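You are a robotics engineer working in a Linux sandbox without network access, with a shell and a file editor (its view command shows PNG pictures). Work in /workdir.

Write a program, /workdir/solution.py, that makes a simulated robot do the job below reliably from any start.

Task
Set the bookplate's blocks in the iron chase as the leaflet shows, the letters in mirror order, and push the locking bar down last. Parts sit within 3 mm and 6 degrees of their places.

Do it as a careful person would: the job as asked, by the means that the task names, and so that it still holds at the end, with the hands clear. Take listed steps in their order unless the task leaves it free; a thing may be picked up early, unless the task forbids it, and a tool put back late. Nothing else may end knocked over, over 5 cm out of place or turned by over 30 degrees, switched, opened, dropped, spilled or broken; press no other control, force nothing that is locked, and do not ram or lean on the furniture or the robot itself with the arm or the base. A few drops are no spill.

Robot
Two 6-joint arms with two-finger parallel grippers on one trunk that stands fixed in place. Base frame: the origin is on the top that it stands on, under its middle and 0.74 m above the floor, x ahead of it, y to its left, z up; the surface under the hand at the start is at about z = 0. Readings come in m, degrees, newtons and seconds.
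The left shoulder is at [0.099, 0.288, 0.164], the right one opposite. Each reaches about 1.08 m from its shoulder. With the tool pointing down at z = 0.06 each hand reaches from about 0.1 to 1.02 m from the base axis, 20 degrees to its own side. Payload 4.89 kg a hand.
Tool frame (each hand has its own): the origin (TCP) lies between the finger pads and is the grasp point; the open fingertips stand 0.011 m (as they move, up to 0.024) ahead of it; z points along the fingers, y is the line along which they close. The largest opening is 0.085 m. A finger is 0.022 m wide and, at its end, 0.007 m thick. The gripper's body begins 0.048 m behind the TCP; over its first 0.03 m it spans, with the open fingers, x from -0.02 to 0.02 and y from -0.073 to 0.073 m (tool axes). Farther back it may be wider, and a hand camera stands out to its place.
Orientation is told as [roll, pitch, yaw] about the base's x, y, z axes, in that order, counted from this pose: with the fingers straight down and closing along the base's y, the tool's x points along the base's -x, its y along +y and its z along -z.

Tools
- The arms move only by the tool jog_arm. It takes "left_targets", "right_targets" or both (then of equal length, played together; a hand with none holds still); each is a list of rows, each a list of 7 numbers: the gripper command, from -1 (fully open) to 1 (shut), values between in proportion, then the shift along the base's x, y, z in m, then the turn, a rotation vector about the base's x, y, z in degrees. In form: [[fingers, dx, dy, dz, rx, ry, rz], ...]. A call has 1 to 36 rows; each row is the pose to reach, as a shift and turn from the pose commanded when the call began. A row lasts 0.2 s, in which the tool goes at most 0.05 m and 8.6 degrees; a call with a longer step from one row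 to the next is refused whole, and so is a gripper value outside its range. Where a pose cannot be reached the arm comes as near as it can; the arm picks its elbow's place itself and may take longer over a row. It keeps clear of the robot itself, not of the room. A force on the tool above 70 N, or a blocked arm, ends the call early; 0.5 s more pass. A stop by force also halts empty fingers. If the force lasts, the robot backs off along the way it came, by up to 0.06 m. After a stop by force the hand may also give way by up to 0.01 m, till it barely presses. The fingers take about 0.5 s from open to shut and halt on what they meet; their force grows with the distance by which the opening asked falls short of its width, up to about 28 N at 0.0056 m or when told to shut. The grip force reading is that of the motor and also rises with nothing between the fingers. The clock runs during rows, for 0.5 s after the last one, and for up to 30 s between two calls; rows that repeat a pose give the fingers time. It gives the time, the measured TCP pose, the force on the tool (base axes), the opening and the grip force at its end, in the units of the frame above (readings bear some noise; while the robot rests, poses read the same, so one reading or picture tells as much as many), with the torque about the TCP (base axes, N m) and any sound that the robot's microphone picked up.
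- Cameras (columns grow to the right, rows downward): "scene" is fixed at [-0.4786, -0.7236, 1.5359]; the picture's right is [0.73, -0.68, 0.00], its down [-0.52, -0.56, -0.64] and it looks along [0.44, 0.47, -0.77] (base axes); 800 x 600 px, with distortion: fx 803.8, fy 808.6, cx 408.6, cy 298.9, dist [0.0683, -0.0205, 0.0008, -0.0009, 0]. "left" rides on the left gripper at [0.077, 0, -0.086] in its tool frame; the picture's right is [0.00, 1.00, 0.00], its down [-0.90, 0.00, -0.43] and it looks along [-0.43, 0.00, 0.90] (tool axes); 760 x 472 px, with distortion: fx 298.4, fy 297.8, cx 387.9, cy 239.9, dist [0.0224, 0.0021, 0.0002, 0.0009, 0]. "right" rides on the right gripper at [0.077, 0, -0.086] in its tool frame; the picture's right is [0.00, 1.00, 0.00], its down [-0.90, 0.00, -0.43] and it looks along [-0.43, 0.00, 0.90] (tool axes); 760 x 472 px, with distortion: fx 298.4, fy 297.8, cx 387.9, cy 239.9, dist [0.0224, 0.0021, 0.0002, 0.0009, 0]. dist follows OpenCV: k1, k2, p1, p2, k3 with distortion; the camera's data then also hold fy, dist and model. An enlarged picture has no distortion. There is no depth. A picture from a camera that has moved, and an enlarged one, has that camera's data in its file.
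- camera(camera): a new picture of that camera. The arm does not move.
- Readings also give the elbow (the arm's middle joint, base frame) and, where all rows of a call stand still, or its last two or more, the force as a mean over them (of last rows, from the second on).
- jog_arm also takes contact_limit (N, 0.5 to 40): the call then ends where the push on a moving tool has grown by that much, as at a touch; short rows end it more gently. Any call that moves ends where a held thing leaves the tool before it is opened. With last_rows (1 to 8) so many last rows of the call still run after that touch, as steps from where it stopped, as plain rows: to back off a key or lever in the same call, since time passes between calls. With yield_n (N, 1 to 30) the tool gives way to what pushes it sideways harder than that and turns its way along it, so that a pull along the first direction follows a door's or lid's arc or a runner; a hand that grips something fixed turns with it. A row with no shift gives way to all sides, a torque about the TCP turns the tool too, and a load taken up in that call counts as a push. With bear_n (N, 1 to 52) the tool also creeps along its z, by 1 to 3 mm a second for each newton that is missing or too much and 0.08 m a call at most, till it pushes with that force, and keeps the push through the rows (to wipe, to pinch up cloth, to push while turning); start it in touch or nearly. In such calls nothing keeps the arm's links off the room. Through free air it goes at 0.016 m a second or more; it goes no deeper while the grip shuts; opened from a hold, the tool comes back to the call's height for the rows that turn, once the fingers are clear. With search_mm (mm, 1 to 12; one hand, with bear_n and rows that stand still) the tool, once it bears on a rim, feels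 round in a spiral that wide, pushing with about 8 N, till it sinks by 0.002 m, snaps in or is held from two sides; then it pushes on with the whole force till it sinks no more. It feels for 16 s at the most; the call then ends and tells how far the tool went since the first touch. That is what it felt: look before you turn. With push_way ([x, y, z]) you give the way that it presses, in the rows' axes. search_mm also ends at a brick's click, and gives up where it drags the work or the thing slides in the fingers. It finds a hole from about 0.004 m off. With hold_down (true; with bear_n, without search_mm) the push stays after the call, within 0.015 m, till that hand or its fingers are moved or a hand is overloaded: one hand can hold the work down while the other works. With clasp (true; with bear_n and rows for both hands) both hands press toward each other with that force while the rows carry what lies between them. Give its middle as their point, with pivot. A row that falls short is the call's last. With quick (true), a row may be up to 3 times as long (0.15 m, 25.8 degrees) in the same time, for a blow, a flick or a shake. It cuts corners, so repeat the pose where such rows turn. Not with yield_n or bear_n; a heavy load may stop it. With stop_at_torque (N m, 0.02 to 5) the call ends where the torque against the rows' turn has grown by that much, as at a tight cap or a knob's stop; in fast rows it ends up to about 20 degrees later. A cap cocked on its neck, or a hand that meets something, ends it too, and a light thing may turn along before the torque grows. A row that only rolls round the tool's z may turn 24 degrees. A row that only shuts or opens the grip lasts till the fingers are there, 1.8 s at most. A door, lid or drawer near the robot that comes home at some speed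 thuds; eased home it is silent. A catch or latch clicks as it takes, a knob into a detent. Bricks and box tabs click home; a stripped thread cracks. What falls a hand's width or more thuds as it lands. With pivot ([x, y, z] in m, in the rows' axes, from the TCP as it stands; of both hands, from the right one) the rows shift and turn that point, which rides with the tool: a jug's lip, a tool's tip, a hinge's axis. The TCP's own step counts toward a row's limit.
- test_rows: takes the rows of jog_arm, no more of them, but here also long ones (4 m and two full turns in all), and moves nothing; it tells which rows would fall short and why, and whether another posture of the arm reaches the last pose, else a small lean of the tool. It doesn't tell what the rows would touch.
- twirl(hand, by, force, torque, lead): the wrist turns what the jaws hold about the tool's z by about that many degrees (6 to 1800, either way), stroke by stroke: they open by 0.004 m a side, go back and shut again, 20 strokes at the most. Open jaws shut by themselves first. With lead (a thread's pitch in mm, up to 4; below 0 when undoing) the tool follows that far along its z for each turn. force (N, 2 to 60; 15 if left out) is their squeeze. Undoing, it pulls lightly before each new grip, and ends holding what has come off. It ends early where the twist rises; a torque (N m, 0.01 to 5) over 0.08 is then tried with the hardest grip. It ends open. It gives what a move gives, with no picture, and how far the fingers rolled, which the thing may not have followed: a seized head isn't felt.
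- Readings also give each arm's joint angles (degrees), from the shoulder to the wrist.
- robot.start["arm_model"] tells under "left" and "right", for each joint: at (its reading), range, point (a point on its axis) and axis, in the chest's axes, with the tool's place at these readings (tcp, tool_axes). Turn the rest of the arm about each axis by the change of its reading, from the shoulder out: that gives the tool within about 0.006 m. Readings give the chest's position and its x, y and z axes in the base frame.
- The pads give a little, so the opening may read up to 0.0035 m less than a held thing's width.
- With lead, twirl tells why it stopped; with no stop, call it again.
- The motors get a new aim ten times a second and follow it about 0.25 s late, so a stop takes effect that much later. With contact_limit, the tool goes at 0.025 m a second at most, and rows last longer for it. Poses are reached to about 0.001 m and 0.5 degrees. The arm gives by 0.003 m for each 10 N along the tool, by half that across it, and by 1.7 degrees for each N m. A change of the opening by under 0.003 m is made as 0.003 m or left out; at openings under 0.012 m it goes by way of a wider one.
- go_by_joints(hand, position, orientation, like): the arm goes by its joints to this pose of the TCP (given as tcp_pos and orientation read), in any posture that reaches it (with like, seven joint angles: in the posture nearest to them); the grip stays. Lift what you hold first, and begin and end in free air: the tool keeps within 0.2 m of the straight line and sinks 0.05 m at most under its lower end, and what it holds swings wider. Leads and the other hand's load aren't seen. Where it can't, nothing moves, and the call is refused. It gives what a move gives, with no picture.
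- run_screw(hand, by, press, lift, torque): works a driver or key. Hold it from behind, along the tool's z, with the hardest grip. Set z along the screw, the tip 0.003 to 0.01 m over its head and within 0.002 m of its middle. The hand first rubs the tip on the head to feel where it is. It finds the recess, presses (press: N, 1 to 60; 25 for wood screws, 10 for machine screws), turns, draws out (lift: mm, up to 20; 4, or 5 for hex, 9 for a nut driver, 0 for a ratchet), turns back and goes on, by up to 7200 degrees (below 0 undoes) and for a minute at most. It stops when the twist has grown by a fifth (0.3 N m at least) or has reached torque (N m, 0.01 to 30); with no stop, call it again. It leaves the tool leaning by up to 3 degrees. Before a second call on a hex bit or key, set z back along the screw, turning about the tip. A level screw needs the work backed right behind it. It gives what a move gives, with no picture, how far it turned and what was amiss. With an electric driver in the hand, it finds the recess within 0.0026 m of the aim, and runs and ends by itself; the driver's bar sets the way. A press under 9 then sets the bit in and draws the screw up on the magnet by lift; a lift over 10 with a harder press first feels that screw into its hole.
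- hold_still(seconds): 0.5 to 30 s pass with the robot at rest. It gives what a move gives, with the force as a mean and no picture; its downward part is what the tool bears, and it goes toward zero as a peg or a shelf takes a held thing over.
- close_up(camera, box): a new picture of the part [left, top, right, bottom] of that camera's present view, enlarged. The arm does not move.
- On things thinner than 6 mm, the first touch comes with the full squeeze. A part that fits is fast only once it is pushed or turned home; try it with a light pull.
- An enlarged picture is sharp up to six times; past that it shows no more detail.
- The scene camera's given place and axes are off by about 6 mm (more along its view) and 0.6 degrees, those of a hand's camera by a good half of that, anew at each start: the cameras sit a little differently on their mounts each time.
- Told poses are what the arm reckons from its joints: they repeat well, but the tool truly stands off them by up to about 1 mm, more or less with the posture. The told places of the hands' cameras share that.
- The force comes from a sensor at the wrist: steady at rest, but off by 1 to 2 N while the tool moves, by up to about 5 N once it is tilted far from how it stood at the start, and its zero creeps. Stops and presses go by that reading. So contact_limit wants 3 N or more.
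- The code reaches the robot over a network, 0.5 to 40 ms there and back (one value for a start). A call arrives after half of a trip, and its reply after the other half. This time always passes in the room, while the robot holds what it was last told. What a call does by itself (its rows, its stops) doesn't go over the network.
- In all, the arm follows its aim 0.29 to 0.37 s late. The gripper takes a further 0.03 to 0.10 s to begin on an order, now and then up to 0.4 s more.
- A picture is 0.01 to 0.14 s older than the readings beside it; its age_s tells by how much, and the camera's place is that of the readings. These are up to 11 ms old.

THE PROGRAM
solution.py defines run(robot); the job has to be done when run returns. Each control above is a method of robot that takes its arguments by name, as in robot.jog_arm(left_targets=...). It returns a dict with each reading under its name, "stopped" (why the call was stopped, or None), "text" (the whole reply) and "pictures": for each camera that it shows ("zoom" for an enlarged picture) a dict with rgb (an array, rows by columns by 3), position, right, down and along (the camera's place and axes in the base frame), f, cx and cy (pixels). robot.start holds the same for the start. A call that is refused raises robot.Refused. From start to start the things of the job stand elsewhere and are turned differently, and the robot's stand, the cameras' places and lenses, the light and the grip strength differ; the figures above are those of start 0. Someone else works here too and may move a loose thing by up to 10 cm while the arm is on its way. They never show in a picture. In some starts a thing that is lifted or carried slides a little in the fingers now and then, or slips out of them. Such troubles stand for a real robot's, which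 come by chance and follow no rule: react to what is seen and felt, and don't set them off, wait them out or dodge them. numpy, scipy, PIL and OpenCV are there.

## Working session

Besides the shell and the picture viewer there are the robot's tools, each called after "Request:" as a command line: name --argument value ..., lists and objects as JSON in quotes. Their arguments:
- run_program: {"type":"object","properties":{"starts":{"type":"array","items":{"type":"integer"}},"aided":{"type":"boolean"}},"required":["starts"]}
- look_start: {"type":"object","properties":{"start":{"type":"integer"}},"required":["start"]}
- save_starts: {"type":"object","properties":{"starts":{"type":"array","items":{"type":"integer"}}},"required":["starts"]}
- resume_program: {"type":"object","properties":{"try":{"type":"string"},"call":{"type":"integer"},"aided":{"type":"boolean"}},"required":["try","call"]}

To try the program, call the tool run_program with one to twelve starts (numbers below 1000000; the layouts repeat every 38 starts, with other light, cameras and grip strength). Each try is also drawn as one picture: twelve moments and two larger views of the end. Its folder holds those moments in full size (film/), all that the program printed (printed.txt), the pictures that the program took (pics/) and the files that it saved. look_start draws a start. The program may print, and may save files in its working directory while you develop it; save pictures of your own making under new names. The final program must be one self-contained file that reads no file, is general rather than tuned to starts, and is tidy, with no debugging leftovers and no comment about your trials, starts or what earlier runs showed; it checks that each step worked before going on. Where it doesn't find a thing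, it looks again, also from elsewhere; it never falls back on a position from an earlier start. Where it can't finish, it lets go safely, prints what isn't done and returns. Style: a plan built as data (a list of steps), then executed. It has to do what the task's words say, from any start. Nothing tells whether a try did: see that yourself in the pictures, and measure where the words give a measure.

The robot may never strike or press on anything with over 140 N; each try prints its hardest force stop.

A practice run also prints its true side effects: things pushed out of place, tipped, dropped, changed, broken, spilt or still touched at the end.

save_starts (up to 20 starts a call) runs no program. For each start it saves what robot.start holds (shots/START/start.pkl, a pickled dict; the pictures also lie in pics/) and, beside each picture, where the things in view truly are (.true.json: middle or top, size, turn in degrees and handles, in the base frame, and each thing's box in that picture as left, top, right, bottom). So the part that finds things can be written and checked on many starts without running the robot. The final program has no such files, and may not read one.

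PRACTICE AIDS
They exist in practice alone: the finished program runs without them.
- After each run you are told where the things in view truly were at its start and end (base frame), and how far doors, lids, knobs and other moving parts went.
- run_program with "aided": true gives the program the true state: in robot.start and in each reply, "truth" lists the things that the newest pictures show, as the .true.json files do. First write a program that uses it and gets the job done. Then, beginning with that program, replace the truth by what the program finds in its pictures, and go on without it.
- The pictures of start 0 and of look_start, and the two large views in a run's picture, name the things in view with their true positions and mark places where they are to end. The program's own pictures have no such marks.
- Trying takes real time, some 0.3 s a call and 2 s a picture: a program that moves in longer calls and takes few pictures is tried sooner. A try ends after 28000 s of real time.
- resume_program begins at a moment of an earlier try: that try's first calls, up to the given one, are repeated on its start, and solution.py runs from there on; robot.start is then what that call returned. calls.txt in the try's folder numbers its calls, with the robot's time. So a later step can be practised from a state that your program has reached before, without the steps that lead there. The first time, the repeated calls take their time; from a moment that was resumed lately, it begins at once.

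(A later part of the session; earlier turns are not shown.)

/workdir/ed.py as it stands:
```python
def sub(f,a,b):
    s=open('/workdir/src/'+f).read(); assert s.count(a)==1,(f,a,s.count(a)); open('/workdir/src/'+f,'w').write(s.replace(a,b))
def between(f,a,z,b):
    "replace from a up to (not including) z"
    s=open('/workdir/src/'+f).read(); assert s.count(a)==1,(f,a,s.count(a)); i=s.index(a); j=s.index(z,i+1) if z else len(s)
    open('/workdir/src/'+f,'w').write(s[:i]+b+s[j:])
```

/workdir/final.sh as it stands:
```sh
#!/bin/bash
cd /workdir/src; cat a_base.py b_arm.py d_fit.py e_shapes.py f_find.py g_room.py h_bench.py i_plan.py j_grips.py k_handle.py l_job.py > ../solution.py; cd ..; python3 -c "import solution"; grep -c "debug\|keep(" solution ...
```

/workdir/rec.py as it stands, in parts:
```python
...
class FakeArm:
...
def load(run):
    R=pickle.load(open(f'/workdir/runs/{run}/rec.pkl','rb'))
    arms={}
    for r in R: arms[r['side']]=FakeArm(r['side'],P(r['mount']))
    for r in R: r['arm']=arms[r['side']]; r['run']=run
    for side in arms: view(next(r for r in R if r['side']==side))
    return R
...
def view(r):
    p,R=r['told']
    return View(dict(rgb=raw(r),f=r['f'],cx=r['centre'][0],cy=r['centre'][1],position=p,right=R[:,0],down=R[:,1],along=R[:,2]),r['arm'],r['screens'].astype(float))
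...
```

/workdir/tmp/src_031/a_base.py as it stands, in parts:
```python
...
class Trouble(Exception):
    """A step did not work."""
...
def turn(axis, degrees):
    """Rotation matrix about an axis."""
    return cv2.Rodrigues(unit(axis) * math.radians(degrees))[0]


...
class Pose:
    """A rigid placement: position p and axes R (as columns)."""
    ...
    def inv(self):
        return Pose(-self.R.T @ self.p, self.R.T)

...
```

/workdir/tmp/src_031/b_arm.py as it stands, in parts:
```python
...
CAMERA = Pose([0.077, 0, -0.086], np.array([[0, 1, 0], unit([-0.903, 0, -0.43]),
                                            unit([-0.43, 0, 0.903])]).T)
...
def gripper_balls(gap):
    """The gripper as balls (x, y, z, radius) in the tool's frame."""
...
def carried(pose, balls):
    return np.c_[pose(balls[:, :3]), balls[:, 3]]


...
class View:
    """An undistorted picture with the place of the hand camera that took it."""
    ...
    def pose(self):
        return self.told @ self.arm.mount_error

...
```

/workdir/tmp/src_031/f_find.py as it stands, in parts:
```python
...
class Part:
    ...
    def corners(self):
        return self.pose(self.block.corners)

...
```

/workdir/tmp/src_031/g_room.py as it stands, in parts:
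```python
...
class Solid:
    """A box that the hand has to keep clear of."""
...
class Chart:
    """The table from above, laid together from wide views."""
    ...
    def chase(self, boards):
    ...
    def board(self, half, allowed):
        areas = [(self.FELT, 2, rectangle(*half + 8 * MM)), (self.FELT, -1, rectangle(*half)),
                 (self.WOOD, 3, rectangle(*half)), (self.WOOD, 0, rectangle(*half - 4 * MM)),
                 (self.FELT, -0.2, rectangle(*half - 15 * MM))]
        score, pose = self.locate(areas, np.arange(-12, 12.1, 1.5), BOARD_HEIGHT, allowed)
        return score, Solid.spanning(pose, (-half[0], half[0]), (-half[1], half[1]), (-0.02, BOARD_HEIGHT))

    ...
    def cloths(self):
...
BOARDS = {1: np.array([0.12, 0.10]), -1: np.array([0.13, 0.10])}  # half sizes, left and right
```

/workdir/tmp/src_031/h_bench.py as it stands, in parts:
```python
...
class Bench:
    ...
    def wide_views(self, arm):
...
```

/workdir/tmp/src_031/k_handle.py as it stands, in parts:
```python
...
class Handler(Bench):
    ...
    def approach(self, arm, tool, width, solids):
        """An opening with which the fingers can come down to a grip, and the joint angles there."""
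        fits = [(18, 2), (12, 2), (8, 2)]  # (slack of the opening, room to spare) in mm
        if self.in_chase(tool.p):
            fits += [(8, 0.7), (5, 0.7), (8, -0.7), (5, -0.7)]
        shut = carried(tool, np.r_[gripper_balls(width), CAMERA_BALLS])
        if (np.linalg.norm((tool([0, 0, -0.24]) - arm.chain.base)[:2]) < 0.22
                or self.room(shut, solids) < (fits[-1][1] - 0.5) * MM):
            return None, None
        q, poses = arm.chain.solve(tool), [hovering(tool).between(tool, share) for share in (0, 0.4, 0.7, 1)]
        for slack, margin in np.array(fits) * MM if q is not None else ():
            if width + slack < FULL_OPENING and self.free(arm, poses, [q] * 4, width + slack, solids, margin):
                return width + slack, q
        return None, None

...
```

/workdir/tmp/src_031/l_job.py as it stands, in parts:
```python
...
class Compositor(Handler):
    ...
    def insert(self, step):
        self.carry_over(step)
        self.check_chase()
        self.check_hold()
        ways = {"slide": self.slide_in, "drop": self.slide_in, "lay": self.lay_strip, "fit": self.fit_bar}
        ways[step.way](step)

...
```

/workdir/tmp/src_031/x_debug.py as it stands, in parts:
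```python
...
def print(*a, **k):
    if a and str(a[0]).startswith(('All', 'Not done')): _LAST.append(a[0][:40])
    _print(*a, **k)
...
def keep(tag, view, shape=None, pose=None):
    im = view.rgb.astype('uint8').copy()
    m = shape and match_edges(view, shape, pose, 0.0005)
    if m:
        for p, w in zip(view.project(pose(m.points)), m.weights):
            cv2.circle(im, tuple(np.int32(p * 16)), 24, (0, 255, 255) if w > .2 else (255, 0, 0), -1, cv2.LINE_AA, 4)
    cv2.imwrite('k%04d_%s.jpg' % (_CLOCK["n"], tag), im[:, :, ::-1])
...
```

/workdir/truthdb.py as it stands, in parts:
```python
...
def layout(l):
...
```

```bash
cd /workdir && cat src/h_bench.py
```

```text
# ----------------------------------------------------------------------------------------------
# The bench: what is known about it, moving over it, and looking at it
# ----------------------------------------------------------------------------------------------

NO_BALLS = np.zeros((0, 4))
MAST = np.array([[0, 0, z, 0.05] for z in np.arange(0.03, 0.9, 0.06)])
COLLAR_RADIUS, COLLAR_HEIGHTS = 101 * MM, (36 * MM, 98 * MM)  # keeps things off each arm's base
FAMILIES = [["strip", "bar"], ["fern", "flower"], ["E", "X", "space", "L", "I", "B", "R", "S"]]
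FAMILY_COUNTS = [2, 3, 9]
LEVELS = np.array([4, 16, 28]) * MM  # a part may lie on the ground, on the chase's rim or on a block
# Wide views as (target, eye), told for the left arm; the later ones are for looking again.
SURVEYS = [[((0.39, 0.25, 0), (0.33, 0.25, 0.42)), ((0.22, 0.22, 0), (0.30, 0.20, 0.40))],
           [((0.36, 0.14, 0), (0.28, 0.08, 0.40)), ((0.18, 0.32, 0), (0.38, 0.40, 0.40))],
           [((0.34, 0.36, 0), (0.38, 0.44, 0.44)), ((0.16, 0.16, 0), (0.26, 0.04, 0.42))]]


def family_of(block):
    return next(k for k, names in enumerate(FAMILIES) if block.name in names)


def block_balls(block, pose):
    """Points all over a block, as balls."""
    axes = [np.linspace(-half, half, 2 + int(half / (8 * MM))) for half in block.half]
    points = pose(np.stack(np.meshgrid(*axes), -1).reshape(-1, 3))
    return np.c_[points, np.zeros(len(points))]


class Bench:
    """The two arms and the things round them."""

    def __init__(self, robot):
        self.arms = [Arm(robot, "left"), Arm(robot, "right")]
        self.parked = set()
        self.chase = None
        self.boards, self.cloths = [], []
        self.leaflet = Solid.spanning(Pose(), (0.44, 0.8), (-0.36, 0.36), (0, 0.28))  # until it is seen
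        self.loose = []  # the parts that lie about
        self.done = []   # the steps that are done
        self.surveys = 0

    @property
    def parts(self):
        return self.loose + [Part(step.block, self.chase @ step.place)
                             for step in self.done if step.way != "press"]

    def in_chase(self, points):
        return Chase.solids(self.chase)[0].covers(points)

    def other(self, arm):
        return self.arms[arm is self.arms[0]]

    def arms_for(self, point):
        """Both arms, the nearer one first."""
        return sorted(self.arms, key=lambda arm: np.linalg.norm(arm.chain.base - point))

    # -- room to move ---------------------------------------------------------------------------

    def solids(self, but=None):
        parts = [solid for part in self.parts if part is not but for solid in solids_of(part)]
        chase = Chase.solids(self.chase) if self.chase else []
        return [WINDOW, self.leaflet] + self.cloths + self.boards + chase + parts

    @staticmethod
    def room(balls, solids):
        """The least distance of the balls from the table and from the solids."""
        return min([np.min(balls[:, 2] - balls[:, 3])]
                   + [np.min(solid.distance(balls[:, :3]) - balls[:, 3]) for solid in solids])

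    def robot_balls(self, arm, q):
        """What stands near the table of the robot itself, with one arm at q and the other parked."""
        other = self.other(arm)
        return np.r_[MAST, arm.chain.balls(q)[0], other.chain.balls(self.parking(other))[0]]

    def elbow_room(self, arm, balls, q):
        """The least distance of the balls from where the robot doesn't let its hands go."""
        robot = self.robot_balls(arm, q)
        links = np.min(cdist(balls[:, :3], robot[:, :3]) - balls[:, 3:] - robot[:, 3]) - 6 * MM
        beyond = np.c_[self.beside_collar(balls), np.abs(balls[:, 2] - np.mean(COLLAR_HEIGHTS))
                       - np.ptp(COLLAR_HEIGHTS) / 2]
        return min(links, np.min(np.linalg.norm(np.maximum(beyond, 0), axis=1) - balls[:, 3]))

    def beside_collar(self, points):
        return cdist(points[:, :2], [arm.chain.base[:2] for arm in self.arms]).min(axis=1) - COLLAR_RADIUS

    def collar_room(self, points):
        """The least distance of the points from the collars and the space under them."""
        return np.maximum(self.beside_collar(points), points[:, 2] - COLLAR_HEIGHTS[1]).min(initial=1)

    def free(self, arm, poses, angles, gap, solids, margin, load=NO_BALLS):
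        """Whether the hand, its load and the arm are clear of everything at all the poses."""
        hand = np.r_[gripper_balls(gap), CAMERA_BALLS, load]
        balls = [carried(pose, hand) for pose in poses]
        if self.room(np.concatenate(balls), solids) < margin:
            return False
        if self.room(np.concatenate([arm.chain.balls(q)[1] for q in angles]), solids) < 5 * MM:
            return False
        if self.collar_room(np.concatenate([pose(load[:, :3]) for pose in poses])) < 2 * MM:
            return False
        return all(self.elbow_room(arm, hand, q) > 4 * MM for hand, q in zip(balls, angles))

    def hop(self, arm, start, q_start, goal, q_goal, load):
        """The lowest clear way, in three legs: up, across and down. None if there is none."""
        solids, lowest = self.solids() + [WORK_AREA], min(start.p[2], goal.p[2])
        gap = FULL_OPENING * (1 - arm.fingers) / 2 if not len(load) else arm.gap
        for level in [lowest] + [z for z in (0.06, 0.075, 0.09, 0.11, 0.15, 0.2, 0.27, 0.35) if z > lowest]:
            up, down = (pose.shifted(Z * max(0, level - pose.p[2])) for pose in (start, goal))
            q_up, q_down = arm.chain.solve(up, q_start), arm.chain.solve(down, q_goal)
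            if q_up is None or q_down is None:
                continue
            poses, angles = arm.sweep(up, q_up, down, q_down)
            dense = [a.between(b, s) for a, b in zip([up] + poses, poses) for s in (0.33, 0.67, 1)]
            swept = np.concatenate([carried(pose, np.r_[gripper_balls(gap), load]) for pose in dense])
            if self.free(arm, poses, angles, gap, solids, 9 * MM, load) and self.room(swept, solids) > 8 * MM:
                return [arm.line(start, up)[:None if up.p[2] > start.p[2] else 0], poses,
                        arm.line(down, goal)[:None if down.p[2] > goal.p[2] else 0]]
        return None

    def route(self, arm, goal, load):
        """A clear way to a pose: direct, or else by way of the middle of the table. None if there is none."""
        q_goal = arm.chain.solve(goal)
        if q_goal is None:
            return None
        legs = self.hop(arm, arm.pose, arm.q, goal, q_goal, load)
        if legs:
            return legs
        q_hub = arm.chain.solve(Pose([0.3, arm.sign * 0.1, 0.2], TOOL_DOWN))
        q_hub[5] = (arm.q[5] + q_goal[5]) / 2
        hub = arm.chain.forward(q_hub)[0]
        there = self.hop(arm, arm.pose, arm.q, hub, q_hub, load)
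        onward = there and self.hop(arm, hub, q_hub, goal, q_goal, load)
        return onward and there + onward

    def way_to(self, arm, goal, load=NO_BALLS, beyond=()):
        """A route from where the arm stands that the robot can follow, and on to further poses."""
        legs = self.route(arm, goal, load)
        return legs if legs and arm.can_follow(sum(legs, []) + list(beyond)) else None

    @staticmethod
    def follow(arm, legs):
        if not legs:
            raise Trouble("there is no clear way")
        for leg in legs:
            arm.play(leg)

    @staticmethod
    def resting(arm):
        return Pose([0.42, arm.sign * 0.45, 0.34], TOOL_DOWN)

    @functools.lru_cache
    def parking(self, arm):
        """Joint angles with the arm swung round to the back of its base."""
        q = arm.chain.solve(Pose(arm.chain.base + [0.46, 0, 0.5], TOOL_DOWN))
        q[0] = math.radians(155) * arm.sign * arm.chain.axes[0][2]
        return q

    def swing(self, arm, q):
        self.follow(arm, [arm.sweep(arm.pose, arm.q, arm.chain.forward(q)[0], q)[0]])

    def rest(self, arm):
        legs = self.way_to(arm, self.resting(arm))
        if legs:
            self.follow(arm, legs)
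        else:
            arm.rise(max(0.0, 0.25 - arm.pose.p[2]))
            arm.unwind(self.resting(arm))

    def park(self, arm):
        if arm not in self.parked:
            self.rest(arm)
            self.swing(arm, self.parking(arm))
            self.parked.add(arm)

    def use(self, arm):
        """Gives one arm the table to itself."""
        self.park(self.other(arm))
        if arm in self.parked:
            self.parked.remove(arm)
            self.swing(arm, arm.chain.solve(self.resting(arm)))
        return arm

    # -- taking pictures ------------------------------------------------------------------------

    def snap(self, arm, target, span, screens=NO_BALLS):
        return arm.picture(target, span, np.r_[self.robot_balls(arm, arm.q), screens])

    def view_from(self, arm, target, span, options):
        """A picture from the first (eye, yaw) that is in reach and has a clear sight, or None."""
        around = target + np.array([compass(a) for a in range(0, 360, 60)]) * span / 6
        solids, asked = self.solids(), 0
        for eye, yaw in options:
            pose = arm.looking(target, eye, yaw)
            wrist = pose([0, 0, -0.24]) - arm.chain.base
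            q = arm.chain.solve(pose) if np.linalg.norm(wrist[:2]) > 0.26 and pose.p[0] > 0.03 else None
            if (q is None or screened(eye, around, self.robot_balls(arm, q)).any()
                    or not self.free(arm, [pose], [q], FULL_OPENING, solids, 25 * MM)):
                continue
            legs = self.way_to(arm, pose)
            if legs:
                self.follow(arm, legs)
                return self.snap(arm, target, span)
            asked += 1
            if asked > 6:
                break
        return None

    def view_along(self, arm, target, span, azimuth, slant, views=()):
        """A picture from about one direction, and from a new one as against the views so far."""
        def direction(azimuth, slant):
            return compass(azimuth) * math.sin(math.radians(slant)) + Z * math.cos(math.radians(slant))

        distance = np.clip(1.2 * span + 0.1, 0.23, 0.33)
        now, options = heading(-arm.pose.R[:, 0]), []
        for a in range(0, 360, 20):
            for s in (slant, slant + 10, slant + 20, slant - 10):
                way = direction(azimuth + a, s)
                if all(angle_between(way, view.pose.p - target) > 22 for view in views):
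                    options += [(angle_between(way, direction(azimuth, slant)) + abs(spin) / 30,
                                 target + way * distance, now + spin) for spin in (0, 70, -70, 140, -140)]
        options.sort(key=lambda option: option[0])
        return self.view_from(arm, target, span, [option[1:] for option in options])

    def view_pair(self, arm, target, span, azimuth, slant, views=()):
        """The views so far, and two more from opposite sides."""
        views = list(views)
        near = abs(wrap(heading(arm.pose.p - target) - azimuth)) < 90
        for side in (0, 180) if near else (180, 0):
            views += filter(None, [self.view_along(arm, target, span, azimuth + side, slant, views)])
        return views

    def wide_views(self, arm):
        self.use(arm)
        arm.fingers, views, mirror = -1.0, [], np.array([1, arm.sign, 1])
        for target, eye in SURVEYS[self.surveys % len(SURVEYS)]:
            pose = arm.looking(target * mirror, eye * mirror, 0)
            legs = self.way_to(arm, pose)
            if not legs:
                self.rest(arm)
                legs = self.way_to(arm, pose)
            if legs:
                self.follow(arm, legs)
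                views.append(self.snap(arm, target * mirror, 0.4))
        return views

    # -- finding things -------------------------------------------------------------------------

    def survey(self):
        """Charts the table: the boards, the leaflet, the duster and the chase. Returns the views."""
        views = []
        for arm in sorted(self.arms, key=lambda arm: arm in self.parked):
            views += self.wide_views(arm)
        self.surveys += 1
        if not views:
            raise Trouble("the table can't be looked at")
        chart = Chart(views)
        score, leaflet = chart.leaflet()
        self.leaflet = leaflet if score > 0.5 else self.leaflet
        boards = [chart.board(half, (chart.CELLS[..., 1] * side > 0.08) & (chart.CELLS[..., 0] < 0.45))
                  for side, half in BOARDS.items()]
        boards = [board for score, board in boards if score > 0.4]
        self.boards = max(self.boards, boards, key=len)
        self.cloths = chart.cloths()
        score, chase = chart.chase(self.boards)
        if score < 0.45:
            raise Trouble("the chase is not to be seen")
        if any(arm.calibrated for arm in self.arms) and chase.degrees_to(self.chase) > 120:
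            chase = chase @ HALF_TURN  # a block on the rim looks like the label
        if (not self.chase or np.linalg.norm(chase.p - self.chase.p) > 6 * MM
                or chase.degrees_to(self.chase) > 4):
            self.chase = chase
        return views

    def calibrate(self, arm):
        """Measures the camera's mount on the chase, seen with the wrist turned four ways."""
        self.use(arm)
        views, out = [], heading(self.chase.p - arm.chain.base)
        for spin, height, back in ((-135, 0.30, 0), (-45, 0.22, 0.08), (45, 0.30, 0.12), (135, 0.22, 0)):
            options = [(self.chase.p + Z * (height + up) - compass(yaw) * back, yaw)
                       for up in (0, 0.05) for yaw in out + spin + np.array([0, -20, 20])]
            views += filter(None, [self.view_from(arm, self.chase.p, 0.25, options)])
        if len(views) < 3:
            raise Trouble("the chase can't be seen from enough sides")
        pose = calibrate(arm, self.chase, views)
        fits, opposite = ([fit_pose(Chase, way, [view], [1 * MM], (1e-5,) * 6)[1] for view in views]
                          for way in (pose, pose @ HALF_TURN))
        if np.mean(opposite) > np.mean(fits):
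            pose, fits = calibrate(arm, pose @ HALF_TURN, views), opposite
        if np.mean(fits) < 0.55 or min(fits) < 0.2:
            arm.mount_error = Pose()
            raise Trouble("the chase is no longer where it was")
        self.chase, arm.calibrated = pose, True

    def measure_chase(self, views):
        """The chase's pose as the views show it near its last place, and how well it fits."""
        pose, fit = fit_pose(Chase, self.chase, views, np.array([4, 4, 2.5, 1.5, 1, 0.7]) * MM, FLAT)
        return Pose([*pose.p[:2], 0], turn(Z, pose.yaw)), fit

    def supports(self, point):
        """The heights at which a part can lie flat with its middle over a point."""
        tops = [part.pose.p[2] + part.block.top for part in self.parts
                if part.upright and solids_of(part)[0].covers(point)]
        if self.in_chase(point):
            return [Chase.FLOOR, Chase.RIM] + tops
        apart = min([board.distance(point * [1, 1, 0]) for board in self.boards], default=0)
        return [BOARD_HEIGHT] * int(apart < 15 * MM) + [0.0] * int(apart > -7 * MM) + tops

    def sinking(self, part):
        """How deep a reading of a part sticks in the table, a board or the chase."""
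        return -self.room(block_balls(part.block, part.pose), self.boards + Chase.solids(self.chase))

    def readings(self, views, spot, family, play, levels):
        """The ways to read what lies near a spot, the best first; none sticks in a known part."""
        wanted = {step.block.name for step in PLAN[len(self.done):]}
        blocks = [BLOCKS[name] for name in FAMILIES[family] if name in wanted]
        known = self.parts + [Part(LABEL, Chase.label(self.chase).pose)]
        found = [part for level in levels for part in recognise(views, spot, blocks, play, known, self, level)
                 if all(solids_of(other)[0].distance(part.pose.p) > 3 * MM for other in known)]
        return sorted(found, key=lambda part: -part.score)

    def identify(self, views, spot, radius, families, levels):
        """The readings of the first family that fits, on the lowest level where that is clear."""
        found = []
        for tried, family in itertools.product((levels[:1], levels[1:]), sorted(families)):
            if not found or family == family_of(found[0].block) and not found[0].certain:
                play = np.clip(abs(radius - BLOCKS[FAMILIES[family][0]].radius) + 8 * MM, 12 * MM, 28 * MM)
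                more = self.readings(views, spot, family, play, tried)
                if more and more[0].likeness > 0.3:
                    found = sorted(found + more, key=lambda part: -part.score)
        return found

    def inspect(self, spot, radius, families, levels=LEVELS):
        """Looks closely at a spot, and notes the part of one of the families that lies there."""
        arm = self.use(self.arms_for(spot)[0])
        arm.fingers = -1.0
        spot = np.array([*spot[:2], levels[0] + 12 * MM])
        span = max(0.1, 2 * radius + 0.04)
        views = self.view_pair(arm, spot, span, heading(spot - arm.chain.base) + 35 + 55 * self.surveys, 17)
        found = self.identify(views, spot, radius, families, levels) if views else []
        if found:
            best = found[0]
            if (not best.upright or best.likeness < 0.5 or np.linalg.norm((best.pose.p - spot)[:2]) > 15 * MM
                    or any(part.score > 0.97 * best.score and not part.same_reading(best) for part in found)):
                on_side = 40 < best.pose.tilt < 140
                across = best.pose.R[:, 2] if on_side else np.cross(Z, views[0].pose.p - spot)
                slant = 18 if best.upright else 35
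                views = self.view_pair(arm, best.pose.p, span, heading(across), slant, views)
                level = max(levels[0], best.pose.p[2] - 14 * MM)
                play = (8 if best.certain else 14) * MM
                found = self.readings(views, best.pose.p, family_of(best.block), play, [level])
        if found and found[0].likeness > (0.3 if found[0].fit > 0.2 else 0.6):
            self.loose.append(found[0])
            return found[0]
        return None

    def lacking(self):
        """The families of which not all parts are known."""
        counts = np.bincount([family_of(part.block) for part in self.parts], minlength=3)
        return [k for k in range(3) if counts[k] < FAMILY_COUNTS[k]]

    def take_stock(self, views):
        """Drops the parts that the wide views no longer show, and inspects all unexplained wood."""
        def shown(part):
            patches = [Patch(view, part.pose.p, 1.1 * part.block.radius, 1 * MM) for view in views
                       if view.sees(part.corners).all()]
            return not patches or max(patch.likeness(part.block, part.pose) for patch in patches) > 0.2

        self.loose = [part for part in self.loose if shown(part)]
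        chart, tried = Chart(views), []
        while self.lacking():
            explained = [self.leaflet, Chase.label(self.chase)] + self.cloths + [
                solid for part in self.parts for solid in solids_of(part)]
            samples = [BLOCKS[FAMILIES[family][0]] for family in self.lacking()]
            spots = [spot for spot in chart.spots(explained, self.boards, samples)
                     if all(np.linalg.norm(spot[0] - other) > 8 * MM for other in tried)]
            if not spots:
                break
            at_hand = [spot for spot in spots
                       if self.arms_for(spot[0])[0] not in self.parked and spot[2] > 300 * MM ** 2]
            spot, radius, _ = (at_hand or spots)[0]
            tried.append(spot)
            self.inspect(spot, radius, self.lacking())
        tried = []
        for part in self.parts[::-1]:  # what is still lacking may have fallen onto another part
            if self.lacking() and all(np.linalg.norm(part.pose.p - other) > 30 * MM for other in tried):
                tried.append(part.pose.p)
                self.inspect(part.pose.p, 45 * MM, self.lacking(), LEVELS[:0:-1])
```

```bash
cd /workdir && cat rec.py && cat t_spots.py && ls runs | grep -E "^02[56]" | tr '\n' ' ' && ls runs/026_start70 && cat truthdb.py | head -40
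```

```text
import pickle, glob, re, sys, types, os, numpy as np, cv2
cv2.setNumThreads(1)
np.set_printoptions(precision=1, suppress=True, linewidth=170)
FILES='a_base b_arm d_fit e_shapes f_find g_room h_bench i_plan j_grips k_handle l_job'.split()
S=types.ModuleType('S'); sys.modules['S']=S
S.debug=lambda *a:None; S.keep=lambda *a:None
exec(compile(''.join(open(f'/workdir/src/{f}.py').read() for f in FILES),'S','exec'),S.__dict__)
globals().update({k:v for k,v in vars(S).items() if not k.startswith('__')})
def P(x): return x and Pose(*x)
class FakeArm:
    def __init__(s,side,m): s.side=side; s.mount_error=m; s.gains=None
def load(run):
    R=pickle.load(open(f'/workdir/runs/{run}/rec.pkl','rb'))
    arms={}
    for r in R: arms[r['side']]=FakeArm(r['side'],P(r['mount']))
    for r in R: r['arm']=arms[r['side']]; r['run']=run
    for side in arms: view(next(r for r in R if r['side']==side))
    return R
def raw(r): return cv2.imdecode(r['jpg'],1)[:,:,::-1]
def view(r):
    p,R=r['told']
    return View(dict(rgb=raw(r),f=r['f'],cx=r['centre'][0],cy=r['centre'][1],position=p,right=R[:,0],down=R[:,1],along=R[:,2]),r['arm'],r['screens'].astype(float))
def parts(r): return [Part(BLOCKS[n],P(p)) for n,p in r['loose']]+[Part(PLAN[k].block,P(r['chase'])@PLAN[k].place) for k in r['placed']]
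def boards(r): return [Solid(P(p),h) for p,h in r['boards']]
def groups(R,name):
    "records of each call of a function"
    out=[];last=None
    for r in R:
        if name in r['stack']:
            key=(len(r['loose']),)
            if last is not None and out and len(out[-1])<4 and last[0]==key and np.linalg.norm(r['target']-last[1])<0.03: out[-1].append(r)
            else: out.append([r])
            last=(key,r['target'])
        else: last=None
    return out
def mont(ims,out,cols,w,labels=None):
    ims=[cv2.resize(np.uint8(np.clip(i,0,255)),(w,int(w*i.shape[0]/i.shape[1])),interpolation=cv2.INTER_AREA) for i in ims]
    h=max(i.shape[0] for i in ims); M=np.zeros((h*((len(ims)+cols-1)//cols),w*cols,3),np.uint8)
    for k,i in enumerate(ims):
        i=i.copy()
        if labels: cv2.putText(i,str(labels[k]),(3,12),0,0.42,(255,255,0),1,cv2.LINE_AA)
        M[k//cols*h:k//cols*h+i.shape[0],k%cols*w:k%cols*w+w]=i
    cv2.imwrite(out,M[:,:,::-1])
def draw(v,shape,pose):
    im=np.uint8(np.clip(v.rgb,0,255)).copy(); m=match_edges(v,shape,pose,0.0005)
    if m:
        for p,w in zip(v.project(pose(m.points)),m.weights): cv2.circle(im,tuple(np.int32(p*16)),24,(0,255,255) if w>.2 else (255,0,0),-1,cv2.LINE_AA,4)
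    return im
from rec import *
import truthdb
from multiprocessing import Pool
def kind(n):
    if n.startswith('letter'): return n.split()[1].upper()
    for k in ('space','fern','flower','strip','bar'):
        if k in n: return k
def one(d):
    R=load(d[5:]); T=[t for t in truthdb.layout(int(d.split('start')[1])%38) if kind(t['name'])]
    sv=[r for r in R if 'survey' in r['stack']][:4]; r=next(r for r in R if 'inspect' in r['stack'])
    ch=Chart([view(x) for x in sv]); bs=boards(r)
    ex=[Solid(P(r['leaflet'][0]),r['leaflet'][1]),Chase.label(P(r['chase']))]+ch.cloths()
    sp=ch.spots(ex,bs,[BLOCKS[f[0]] for f in FAMILIES])
    miss=[(kind(t['name']),int(1000*min(np.linalg.norm((s[0]-t['centre'])[:2]) for s in sp))) for t in T]
    extra=[(s[0][:2]*1000).astype(int).tolist()+[int(s[1]*1000),int(s[2]*1e6)] for s in sp if min(np.linalg.norm((s[0]-t['centre'])[:2]) for t in T)>0.016]
    return '%s %d spots, far %s extra %s'%(d[5:],len(sp),[m for m in miss if m[1]>12],extra)
for l in Pool(2).imap(one,[d for p in sys.argv[1:] for d in sorted(glob.glob(p))]): print(l)
025_start17 025_start18 025_start19 025_start21 025_start22 025_start23 025_start24 025_start26 025_start28 025_start30 025_start31 025_start47 026_start7 026_start70 026_start71 026_start72 026_start73 026_start74 026_start75 026_start78 026_start84 026_start85 026_start87 026_start88 calls.txt
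film
film.png
pics
printed.txt
rec.pkl
solution.py
import json,glob,os,collections,numpy as np
def layout(l):
    seen={}
    for d in glob.glob('/workdir/shots/*'):
        s=int(os.path.basename(d))
        if s%38!=l: continue
        for f in glob.glob(d+'/pics/*.true.json'):
            for t in json.load(open(f))['things']:
                if not any(k[0]==t['name'] and np.linalg.norm(np.array(k[1])-t['centre'])<0.004 for k in seen): seen[(t['name'],tuple(t['centre']))]=t
    return list(seen.values())
if __name__=='__main__':
  for l in range(38):
    T=layout(l); P=[t for t in T if 'board' not in t['name'] and 'leaflet' not in t['name']]
    near=[]
    for t in P:
        for b in ((0.06,0.42),(0.06,-0.42)):
            r=np.hypot(t['centre'][0]-b[0],t['centre'][1]-b[1])
            if r<0.2: near.append((t['name'].replace('letter ','').replace(' block',''),t['centre'][:2],round(r,3),t['yaw'],t['tilt']))
    print(l,len(P),str(near).replace('np.float64',''))
```

```bash
cd /workdir && cat > t_board.py <<'E'
from rec import *
import truthdb
from multiprocessing import Pool
ALL={}
for l in range(38):
    ALL[l]=[t for t in truthdb.layout(l) if 'board' in t['name']]
def find(ch):
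    return [ch.board(half,(ch.CELLS[...,1]*side>0.08)&(ch.CELLS[...,0]<0.45)) for side,half in BOARDS.items()]
def one(d):
    R=load(d[5:]); T=ALL[int(d.split('start')[1])%38]
    sv=[r for r in R if 'survey' in r['stack']]
    out=d[5:]
    def err(bs):
        s=''
        for sc,b in bs:
            t=[t for t in T if np.linalg.norm((b.pose.p-t['centre'])[:2])<0.05]
            if t:
                t=t[0]; tp=Pose([*t['centre'][:2],b.pose.p[2]],turn(Z,t['yaw']+90))
                s+=' %.2f %s %.1f'%(sc,np.round((b.pose.p-tp.p)[:2]*1000,1),np.linalg.norm(Solid(tp,b.half).corners-b.corners,axis=1).max()*1000)
            else: s+=' %.2f ?'%sc
        return s
    arms={r['side']:r['arm'] for r in R}; keep={k:a.mount_error for k,a in arms.items()}
    for a in arms.values(): a.mount_error=Pose()
    out+=' raw'+err(find(Chart([view(x) for x in sv[:4]])))
    for k,a in arms.items(): a.mount_error=keep[k]
    for k in range(0,min(12,len(sv)),4): out+=' | cal'+err(find(Chart([view(x) for x in sv[k:k+4]])))
    return out
print([ (t['name'],t['size']) for t in ALL[18]], [(t['name'],t['size']) for t in ALL[21]])
for l in Pool(2).imap(one,[d for p in sys.argv[1:] for d in sorted(glob.glob(p))]): print(l)
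E
timeout 550 python3 t_board.py 'runs/026_*' 'runs/025_*' 'runs/030_*'
```

```text
[('block board', [0.2, 0.26, 0.008]), ('type board', [0.2, 0.24, 0.008])] [('type board', [0.2, 0.24, 0.008]), ('block board', [0.2, 0.26, 0.008])]
026_start7 raw 0.79 [0.  2.5] 2.5 0.73 [-0.  -2.5] 2.5 | cal 0.78 [0. 0.] 0.0 0.76 [-0.  0.] 0.0 | cal 0.76 [0. 0.] 0.0 0.68 [-0.  0.] 0.0 | cal 0.80 [0. 0.] 0.0 0.82 [-0.  -2.5] 2.5
026_start70 raw 0.69 ? 0.70 ? | cal 0.77 ? 0.68 ?
026_start71 raw 0.84 ? 0.81 [-2.5  0. ] 2.5 | cal 0.77 ? 0.79 [-0.  0.] 0.0 | cal 0.74 ? 0.65 [-0.  0.] 0.0
026_start72 raw 0.82 ? 0.83 ? | cal 0.74 ? 0.75 ? | cal 0.76 ? 0.72 ?
026_start73 raw 0.80 ? 0.70 [-0. -5.] 5.0 | cal 0.81 ? 0.75 [-0.  0.] 0.0 | cal 0.76 ? 0.70 [-0.   2.5] 2.5 | cal 0.83 ? 0.86 [-0.  0.] 0.0
026_start74 raw 0.68 ? 0.65 ? | cal 0.72 ? 0.67 ? | cal 0.82 ? 0.77 ?
026_start75 raw 0.71 ? 0.77 [-2.5  2.5] 3.5 | cal 0.82 ? 0.70 [-0.   2.5] 2.5 | cal 0.84 ? 0.69 [-0.   2.5] 2.5 | cal 0.82 ? 0.82 [-0.  0.] 0.0
026_start78 raw 0.74 ? 0.65 ? | cal 0.72 ? 0.66 ? | cal 0.77 ? 0.73 ?
026_start84 raw 0.76 [0. 0.] 0.0 0.83 ? | cal 0.77 [0. 0.] 0.0 0.83 ?
026_start85 raw 0.75 [-3.   0.5] 4.2 0.79 [0. 2.] 3.3 | cal 0.73 [-3.   0.5] 4.2 0.77 [ 0.  -0.5] 3.3 | cal 0.77 [-3.   0.5] 4.2 0.69 [ 0.  -0.5] 1.9 | cal 0.75 [-3.   0.5] 4.2 0.79 [ 0.  -0.5] 3.3
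026_start87 raw 0.84 ? 0.68 [2.5 0. ] 2.5 | cal 0.77 ? 0.80 [-0.  0.] 0.0 | cal 0.78 ? 0.74 [-0.  0.] 0.0 | cal 0.75 ? 0.82 [-0.  -2.5] 2.5
026_start88 raw 0.71 [-1.5  0. ] 2.6 0.72 ? | cal 0.66 [ 1.  -2.5] 4.0 0.72 ?
025_start17 raw 0.77 ? 0.66 [-1.5 -4.5] 7.5 | cal 0.75 ? 0.69 [1.  0.5] 2.5 | cal 0.74 ? 0.76 [-1.5  0.5] 4.3 | cal 0.80 ? 0.79 [-1.5  0.5] 4.3
025_start18 raw 0.82 [-5.  -2.5] 5.6 0.82 [-0.  0.] 0.0 | cal 0.78 [-2.5  0. ] 2.5 0.76 [-0.  0.] 0.0 | cal 0.73 [-2.5  0. ] 2.5 0.71 [-0.  0.] 0.0 | cal 0.82 [0. 0.] 0.0 0.78 [-0.  -2.5] 2.5
025_start19 raw 0.80 [0.5 2.5] 2.5 0.65 [ 7.5 -6.5] 11.3 | cal 0.77 [0.5 0. ] 0.5 0.78 [-0.  1.] 2.3 | cal 0.76 [0.5 0. ] 0.5 0.73 [-0.  1.] 2.3 | cal 0.80 [0.5 0. ] 0.5 0.77 [-0.  -1.5] 2.8
025_start21 raw 0.84 [ 2.  -0.5] 2.1 0.82 [-1.5  3.5] 5.2 | cal 0.77 [-0.5 -0.5] 0.7 0.78 [ 1.  -1.5] 3.2 | cal 0.75 [ 2.  -0.5] 2.1 0.71 [ 1.  -1.5] 3.2 | cal 0.76 [-0.5 -0.5] 0.7 0.79 [ 1.  -1.5] 3.2
025_start22 raw 0.81 ? 0.74 [-0.  0.] 0.0 | cal 0.77 ? 0.72 [-2.5  0. ] 2.5 | cal 0.74 ? 0.73 [-2.5  0. ] 2.5 | cal 0.75 ? 0.76 [-2.5  0. ] 2.5
025_start23 raw 0.73 ? 0.69 ? | cal 0.72 ? 0.68 ? | cal 0.74 ? 0.56 ? | cal 0.72 ? 0.74 ?
025_start24 raw 0.70 [ 0.  -2.5] 2.5 0.77 ? | cal 0.79 [0. 0.] 0.0 0.75 ? | cal 0.79 [0. 0.] 0.0 0.67 ? | cal 0.74 [0. 0.] 0.0 0.75 ?
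025_start26 raw 0.67 ? 0.77 ? | cal 0.77 ? 0.73 ? | cal 0.81 ? 0.67 ? | cal 0.73 ? 0.79 ?
025_start28 raw 0.79 ? 0.82 [-2.5  1. ] 4.0 | cal 0.77 ? 0.75 [ 0.  -1.5] 2.8 | cal 0.75 ? 0.73 [ 0.  -1.5] 2.8 | cal 0.74 ? 0.81 [ 0.  -1.5] 2.8
025_start30 raw 0.76 ? 0.67 ? | cal 0.72 ? 0.68 ? | cal 0.73 ? 0.66 ? | cal 0.71 ? 0.77 ?
025_start31 raw 0.66 ? 0.72 ? | cal 0.76 ? 0.67 ? | cal 0.79 ? 0.74 ? | cal 0.76 ? 0.77 ?
025_start47 raw 0.65 [ 4.5 -2. ] 7.5 0.85 [0. 2.] 4.6 | cal 0.67 [-0.5  0.5] 2.1 0.76 [ 0.  -0.5] 3.3 | cal 0.68 [-0.5 -2. ] 3.4 0.59 [ 0.  -0.5] 1.9 | cal 0.74 [-0.5  0.5] 3.4 0.79 [ 0.  -0.5] 3.3
030_start117 raw 0.76 [2.5 2.5] 3.5 0.71 ? | cal 0.71 [ 2.5 -2.5] 3.5 0.71 ?
030_start124 raw 0.77 [ 2.5 -2.5] 3.5 0.86 [-0.   2.5] 2.5 | cal 0.69 [0. 0.] 0.0 0.81 [-0.  0.] 0.0
030_start127 raw 0.83 [-2.5  2.5] 3.5 0.71 [-1.5 -4.5] 6.1 | cal 0.79 [2.5 0. ] 2.5 0.71 [1.  0.5] 2.5
030_start131 raw 0.80 ? 0.71 [ 1. -2.] 5.1 | cal 0.76 ? 0.70 [-1.5 -2. ] 5.4
030_start20 raw 0.79 ? 0.81 ? | cal 0.74 ? 0.82 ?
030_start25 raw 0.67 ? 0.72 [-4.5 -0.5] 4.5 | cal 0.85 ? 0.70 [ 0.5 -0.5] 0.7
```

```bash
cd /workdir && cat > tmp/b134.py <<'E'
import sys; sys.path.insert(0,'/workdir')
from rec import *
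import json
fs=sorted(glob.glob('runs/031_start134/pics/*_zoom.png'),key=lambda f:int(re.findall(r'(\d+)_zoom',f)[0]))
vs=[]
for f in fs[:4]:
    j=json.load(open(f[:-3]+'json')); j['rgb']=cv2.imread(f)[:,:,::-1]
    print(f,j['position'],j['f'])
    told=Pose(j['position'],np.array([j['right'],j['down'],j['along']]).T)
    vs.append(View(j,FakeArm('x',Pose()),carried(told@CAMERA.inv(),gripper_balls(0.085))))
ch=Chart(vs)
for side,half in BOARDS.items():
    s,b=ch.board(half,(ch.CELLS[...,1]*side>0.08)&(ch.CELLS[...,0]<0.45)); print(s,b.pose.p*1000,b.pose.yaw, b.corners[::2,:2]*1000)
E
python3 tmp/b134.py; cat ed.py
```

```text
runs/031_start134/pics/014_zoom.png [0.3306, 0.2498, 0.4208] 462.6
runs/031_start134/pics/017_zoom.png [0.3002, 0.1998, 0.4007] 443.8
runs/031_start134/pics/027_zoom.png [0.3297, -0.249, 0.4199] 461.0
runs/031_start134/pics/030_zoom.png [0.2996, -0.2005, 0.4009] 443.8
0.7247638 [327.5 272.5  -6. ] 0.0 [[207.5 172.5]
 [207.5 372.5]
 [447.5 172.5]
 [447.5 372.5]]
0.7861819 [ 332.5 -197.5   -6. ] 0.0 [[ 202.5 -297.5]
 [ 202.5  -97.5]
 [ 462.5 -297.5]
 [ 462.5  -97.5]]
def sub(f,a,b):
    s=open('/workdir/src/'+f).read(); assert s.count(a)==1,(f,a,s.count(a)); open('/workdir/src/'+f,'w').write(s.replace(a,b))
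def between(f,a,z,b):
    "replace from a up to (not including) z"
    s=open('/workdir/src/'+f).read(); assert s.count(a)==1,(f,a,s.count(a)); i=s.index(a); j=s.index(z,i+1) if z else len(s)
    open('/workdir/src/'+f,'w').write(s[:i]+b+s[j:])
```

```bash
cd /workdir && python3 - <<'E'
from ed import *
between('h_bench.py','    def survey(self):','        score, chase = chart.chase(self.boards)','''    def chart(self, views):
        """Lays wide views together, and notes where the leaflet, the boards and the duster lie."""
        chart = Chart(views)
        score, leaflet = chart.leaflet()
        self.leaflet = leaflet if score > 0.5 else self.leaflet
        boards = [chart.board(half, (chart.CELLS[..., 1] * side > 0.08) & (chart.CELLS[..., 0] < 0.45))
                  for side, half in BOARDS.items()]
        self.boards = max([board for score, board in boards if score > 0.4], self.boards, key=len)
        self.cloths = chart.cloths()
        return chart

    def survey(self):
        """Looks over the whole table and finds the chase. Returns the views."""
        views = []
        for arm in sorted(self.arms, key=lambda arm: arm in self.parked):
            views += self.wide_views(arm)
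        self.surveys += 1
        if not views:
            raise Trouble("the table can't be looked at")
        chart = self.chart(views)
''')
sub('h_bench.py','chart, tried = Chart(views), []','chart, tried = self.chart(views), []')
sub('k_handle.py','''        fits = [(18, 2), (12, 2), (8, 2)]  # (slack of the opening, room to spare) in mm
''','''        # (slack of the opening, room to spare) in mm; after a failed grip the fingers keep closer
        fits = [(18, 2), (12, 2), (8, 2)][self.fumbles % 3:]
''')
E
cat t_mock.py | head -90; sed -n 1,60p src/f_find.py
```

```text
"""Offline planning test: perfect kinematics, truth for vision."""
import sys,time,traceback,io,contextlib
from dev import *
from truthdb import layout
S=load_src('a_base','b_arm','d_fit','e_shapes','f_find','g_room','h_bench','i_plan','j_grips','k_handle','l_job')
from scipy.spatial.transform import Rotation
Z=S.Z; LOG=[]
S.debug=lambda *a: LOG.append(' '.join(map(str,a))); S.keep=lambda *a: None
class Robot:
    class Refused(Exception): pass
    def __init__(s,start):
        s.start=start; s.st=dict(start); s.n=0; s.t=0; s.c=None
    def jog_arm(s,contact_limit=None,bear_n=None,**k):
        s.n+=1
        for side in('left','right'):
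            if side+'_targets' in k:
                rows=k[side+'_targets']; a=s.c.arms[side=='right']; q=a.q; last=a.pose; s.t+=0.2*len(rows)+0.5
                assert len(rows)<=36
                for r in rows:
                    p=S.Pose(a.pose.p+r[1:4],Rotation.from_rotvec(r[4:],degrees=True).as_matrix()@a.pose.R)
                    assert np.linalg.norm(p.p-last.p)<0.0501 and p.degrees_to(last)<8.61; last=p
                    q2=a.chain.solve(p,q); q=q if q2 is None else q2
                s.st[side+'_tcp_pos']=p.p; s.st[side+'_orientation']=Rotation.from_matrix(p.R@S.TOOL_DOWN.T).as_euler('xyz',degrees=True)
                j=np.zeros(7); j[S.Chain.JOINTS]=np.degrees(q); s.st[side+'_joint angles']=j
                s.st[side+'_finger_gap']=max(s.width if r[0]>0.99 else 0,0.0425*(1-r[0]))
        return dict(s.st,stopped='force on the tool changed' if s.touch and contact_limit else None)
    touch=False
    width=0
    def test_rows(s,**k): s.n+=1; return dict(text='ok')
    def close_up(s,camera,box):
        c=s.c.arms[camera=='right'].pose@S.CAMERA; s.n+=1
        return dict(pictures=dict(zoom=dict(rgb=np.random.randint(0,255,(472,760,3)),f=600,cx=380,cy=236,position=c.p,right=c.R[:,0],down=c.R[:,1],along=c.R[:,2])))
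def quiet(f,*a):
    n=len(LOG)
    try: f(*a)
    except S.Trouble: pass
    del LOG[n:]
class C(S.Compositor):
    vision=False
    def inspect(s,spot,radius,fam):
        s.view_pair(s.use(s.arms_for(spot)[0]),np.r_[spot[:2],0.016],0.1,0,17)
        p=s.last; p.score=1; p.flat=True; s.loose.append(p); return p
    def put_down(s,t): super().put_down(t); s.last=s.loose[-1]
    def pick(s,arm,part,grip,legs):
        if sys._getframe(1).f_code.co_name=='restage': LOG.append('restage %s %s%.0f%s'%(part.block.name,arm.side[0],S.angle_between((part.pose@grip.tool).R[:,2],-Z),' ASKEW'*grip.askew))
        s.robot.width=grip.width; super().pick(arm,part,grip,legs)
    def confirm(s,*a): s.vision and quiet(super().confirm,*a)
    def check_hold(s): s.vision and quiet(super().check_hold)
    def measure_chase(s,v): s.vision and quiet(super().measure_chase,v); return s.chase,1
    def reading(s,step,v):
        s.vision and quiet(super().reading,step,v)
        return None, step in s.ins or step.block not in s.have
    def push_strip(s,arm,step): super().push_strip(arm,step); s.ins.append(step)
    def insert(s,step): super().insert(step); s.ins.append(step)
    def press_bar(s,step):
        s.robot.touch=True
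        try: return super().press_bar(step)
        finally: s.robot.touch=False
    def take_bearings(s):
        if s.surveys: raise RuntimeError('survey')
        s.surveys=1; s.use(s.arms[0]); s.proofread(0)
    def bump(s,step,way,back,beyond=6): s.hold.arm.move(s.hold.arm.pose.shifted(-s.chase.R@way*(s.offset(step)@way)*0.001))
    def advance(s,step):
        try: super().advance(step)
        except S.Trouble: print('  ',' > '.join(f.name for f in traceback.extract_tb(sys.exc_info()[2])),[(a.side,a.pose.p.round(3).tolist(),np.degrees(a.q).round().tolist()) for a in s.arms if a not in s.parked]); raise
def world(c,l,rng):
    T=layout(l)
    for t in T:
        p=np.array(t['centre']); k=kind(t['name'])
        if 'chase' in t['name']: c.chase=S.Pose([*p[:2],0],S.turn(Z,t['yaw']))
        elif 'board' in t['name']:
            h=S.BOARDS[1 if p[1]>0 else -1]; c.boards.append(S.Solid.spanning(S.Pose([*p[:2],0],S.turn(Z,t['yaw']+90)),(-h[0],h[0]),(-h[1],h[1]),(-0.02,0.008)))
        elif 'leaflet' in t['name']:
            R=S.turn(Z,t['yaw']+90); c.leaflet=S.Solid.spanning(S.Pose(np.r_[p[:2],0]-R[:,0]*0.108,R)@S.Pose(R=S.turn(S.Y,-63)),(0,0.3),(-0.215,0.215),(-0.2,0))
    for t in T:
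        p=np.array(t['centre']); k=kind(t['name'])
        if not k: continue
        b=S.BLOCKS[k]; R=S.turn(Z,t['yaw'])
        if t['tilt']>60: R=S.turn(Z,rng.uniform(0,360))@(S.turn(S.X,90) if k=='bar' else S.turn(S.Y,rng.choice([90,-90])))
        elif t['tilt']>8 and c.boards:
            bd=min(c.boards,key=lambda bd:bd.distance(p)); loc=bd.pose.inv()(p); i=np.argmax(np.abs(loc[:2])-bd.half[:2]); out=bd.pose.R[:,i]*np.sign(loc[i])
            R=S.turning(Z,Z+out*np.tan(np.radians(t['tilt'])))@R
        p=p-R[:,2]*(b.top-b.half[2])/2
        part=S.Part(b,S.Pose(p,R),1,1,1,t['tilt']<8); part.pose.p[2]-=min(0,part.corners[:,2].min()); c.loose.append(part)
    return {p.block.name for p in c.loose}
def one(l,seed=0,vision=False):
    st=pickle.load(open(f'shots/{l if l!=36 else 74}/start.pkl','rb')); r=Robot(st); c=r.c=C(r); c.robot=r; c.vision=vision; c.ins=[]
    world(c,l,np.random.default_rng(seed+l)); LOG.clear(); t0=time.time()
    have=[p.block for p in c.loose]; plan=[]
    for s in S.PLAN:


# ----------------------------------------------------------------------------------------------
# Recognising parts
# ----------------------------------------------------------------------------------------------

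def tones(rgb):
    """Brightness, two hues, and how much like wood and like felt each pixel looks."""
    red, green, blue = np.moveaxis(cv2.GaussianBlur(rgb, (0, 0), 1.0), 2, 0)
    light = red + green + blue + 30
    warm, yellow = (red - blue) / light, (green - blue) / light
    wood = ramp(warm * (1 + 2 * ramp(light, 550, 750)), 0.07, 0.14)
    return light, warm, yellow, wood, ramp(yellow - 0.55 * warm, 0.02, 0.05)


def colour_evidence(rgb):
    """How well each pixel fits PALE, BROWN, BLACK and RED, from -1 to 1."""
    light, warm, yellow, wood, felt = tones(rgb)
    ruddy = ramp(0.46 * warm - yellow, 0.05, 0.08)
    brown = ramp(0.46 * warm - yellow, -0.005, 0.015)
    return np.dstack([wood * (2 - 1.2 * brown - 0.8 * ruddy) - 1,
                      wood * (0.9 + 1.1 * brown - 2 * ruddy) - 1,
                      (1 + ramp(light, 300, 200)) * (1 - np.maximum(wood, felt)) - 1,
                      2 * wood * ruddy - 1]).astype(np.float32)


@dataclass(eq=False)
class Part:
    """A block at a place. score is the area (mm²) of the pictures that it explains."""
    block: Block
    pose: Pose
    score: float = 0.0
    fit: float = 0.0       # the share of its edges that was found
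    likeness: float = 0.0  # how well its colours agree, up to 1
    flat: bool = False     # it lies level on something
    snags: int = 0         # how often no grip was found for it

    @property
    def corners(self):
        return self.pose(self.block.corners)

    @property
    def upright(self):
        return self.up[2] > 0

    @property
    def certain(self):
        return self.flat and self.likeness > 0.65

    @property
    def up(self):
        """Which of its own directions points up."""
        k = np.abs(self.pose.R[2]).argmax()
        return np.eye(3)[k] * np.sign(self.pose.R[2, k])

    def same_reading(self, other):
        """Whether both tell the same block, turned the same way."""
        turns = [0, 180] if self.block.two_way else [0]
        return self.block is other.block and any(
            (self.pose @ Pose(R=turn(Z, t))).degrees_to(other.pose) < 25 for t in turns)
```

```bash
cd /workdir && python3 - <<'E'
from ed import *
sub('h_bench.py','for score, board in boards if score > 0.4]','for score, board in boards if score > 0.5]')
E
./final.sh && python3 tmp/lint.py; cp solution.py tmp/final_033.py; rm -rf tmp/src_033; cp -r src tmp/src_033; diff tmp/final_031.py solution.py; timeout 400 python3 t_mock.py 1 20 10 13 2>&1 | cut -c1-300
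```

```text
0
e2cdcc60b9b8fc5b45758caf0493259b  solution.py
undefined []
unused []
attr stored only set()
long [] lines 2421
1529a1530,1540
>     def chart(self, views):
>         """Lays wide views together, and notes where the leaflet, the boards and the duster lie."""
>         chart = Chart(views)
>         score, leaflet = chart.leaflet()
>         self.leaflet = leaflet if score > 0.5 else self.leaflet
>         boards = [chart.board(half, (chart.CELLS[..., 1] * side > 0.08) & (chart.CELLS[..., 0] < 0.45))
>                   for side, half in BOARDS.items()]
>         self.boards = max([board for score, board in boards if score > 0.5], self.boards, key=len)
>         self.cloths = chart.cloths()
>         return chart
> 
1531c1542
<         """Charts the table: the boards, the leaflet, the duster and the chase. Returns the views."""
---
>         """Looks over the whole table and finds the chase. Returns the views."""
1538,1545c1549
<         chart = Chart(views)
<         score, leaflet = chart.leaflet()
<         self.leaflet = leaflet if score > 0.5 else self.leaflet
<         boards = [chart.board(half, (chart.CELLS[..., 1] * side > 0.08) & (chart.CELLS[..., 0] < 0.45))
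<                   for side, half in BOARDS.items()]
<         boards = [board for score, board in boards if score > 0.4]
<         self.boards = max(self.boards, boards, key=len)
<         self.cloths = chart.cloths()
---
>         chart = self.chart(views)
1651c1655
<         chart, tried = Chart(views), []
---
>         chart, tried = self.chart(views), []
1880c1884,1885
<         fits = [(18, 2), (12, 2), (8, 2)]  # (slack of the opening, room to spare) in mm
---
>         # (slack of the opening, room to spare) in mm; after a failed grip the fingers keep closer
>         fits = [(18, 2), (12, 2), (8, 2)][self.fumbles % 3:]
20 15/14 calls 460 t 686 cpu 9 L l57 ; R l30 ; bar r30
10 15/14 calls 409 t 568 cpu 11 I l60
13 15/14 calls 407 t 567 cpu 10 I l60
```

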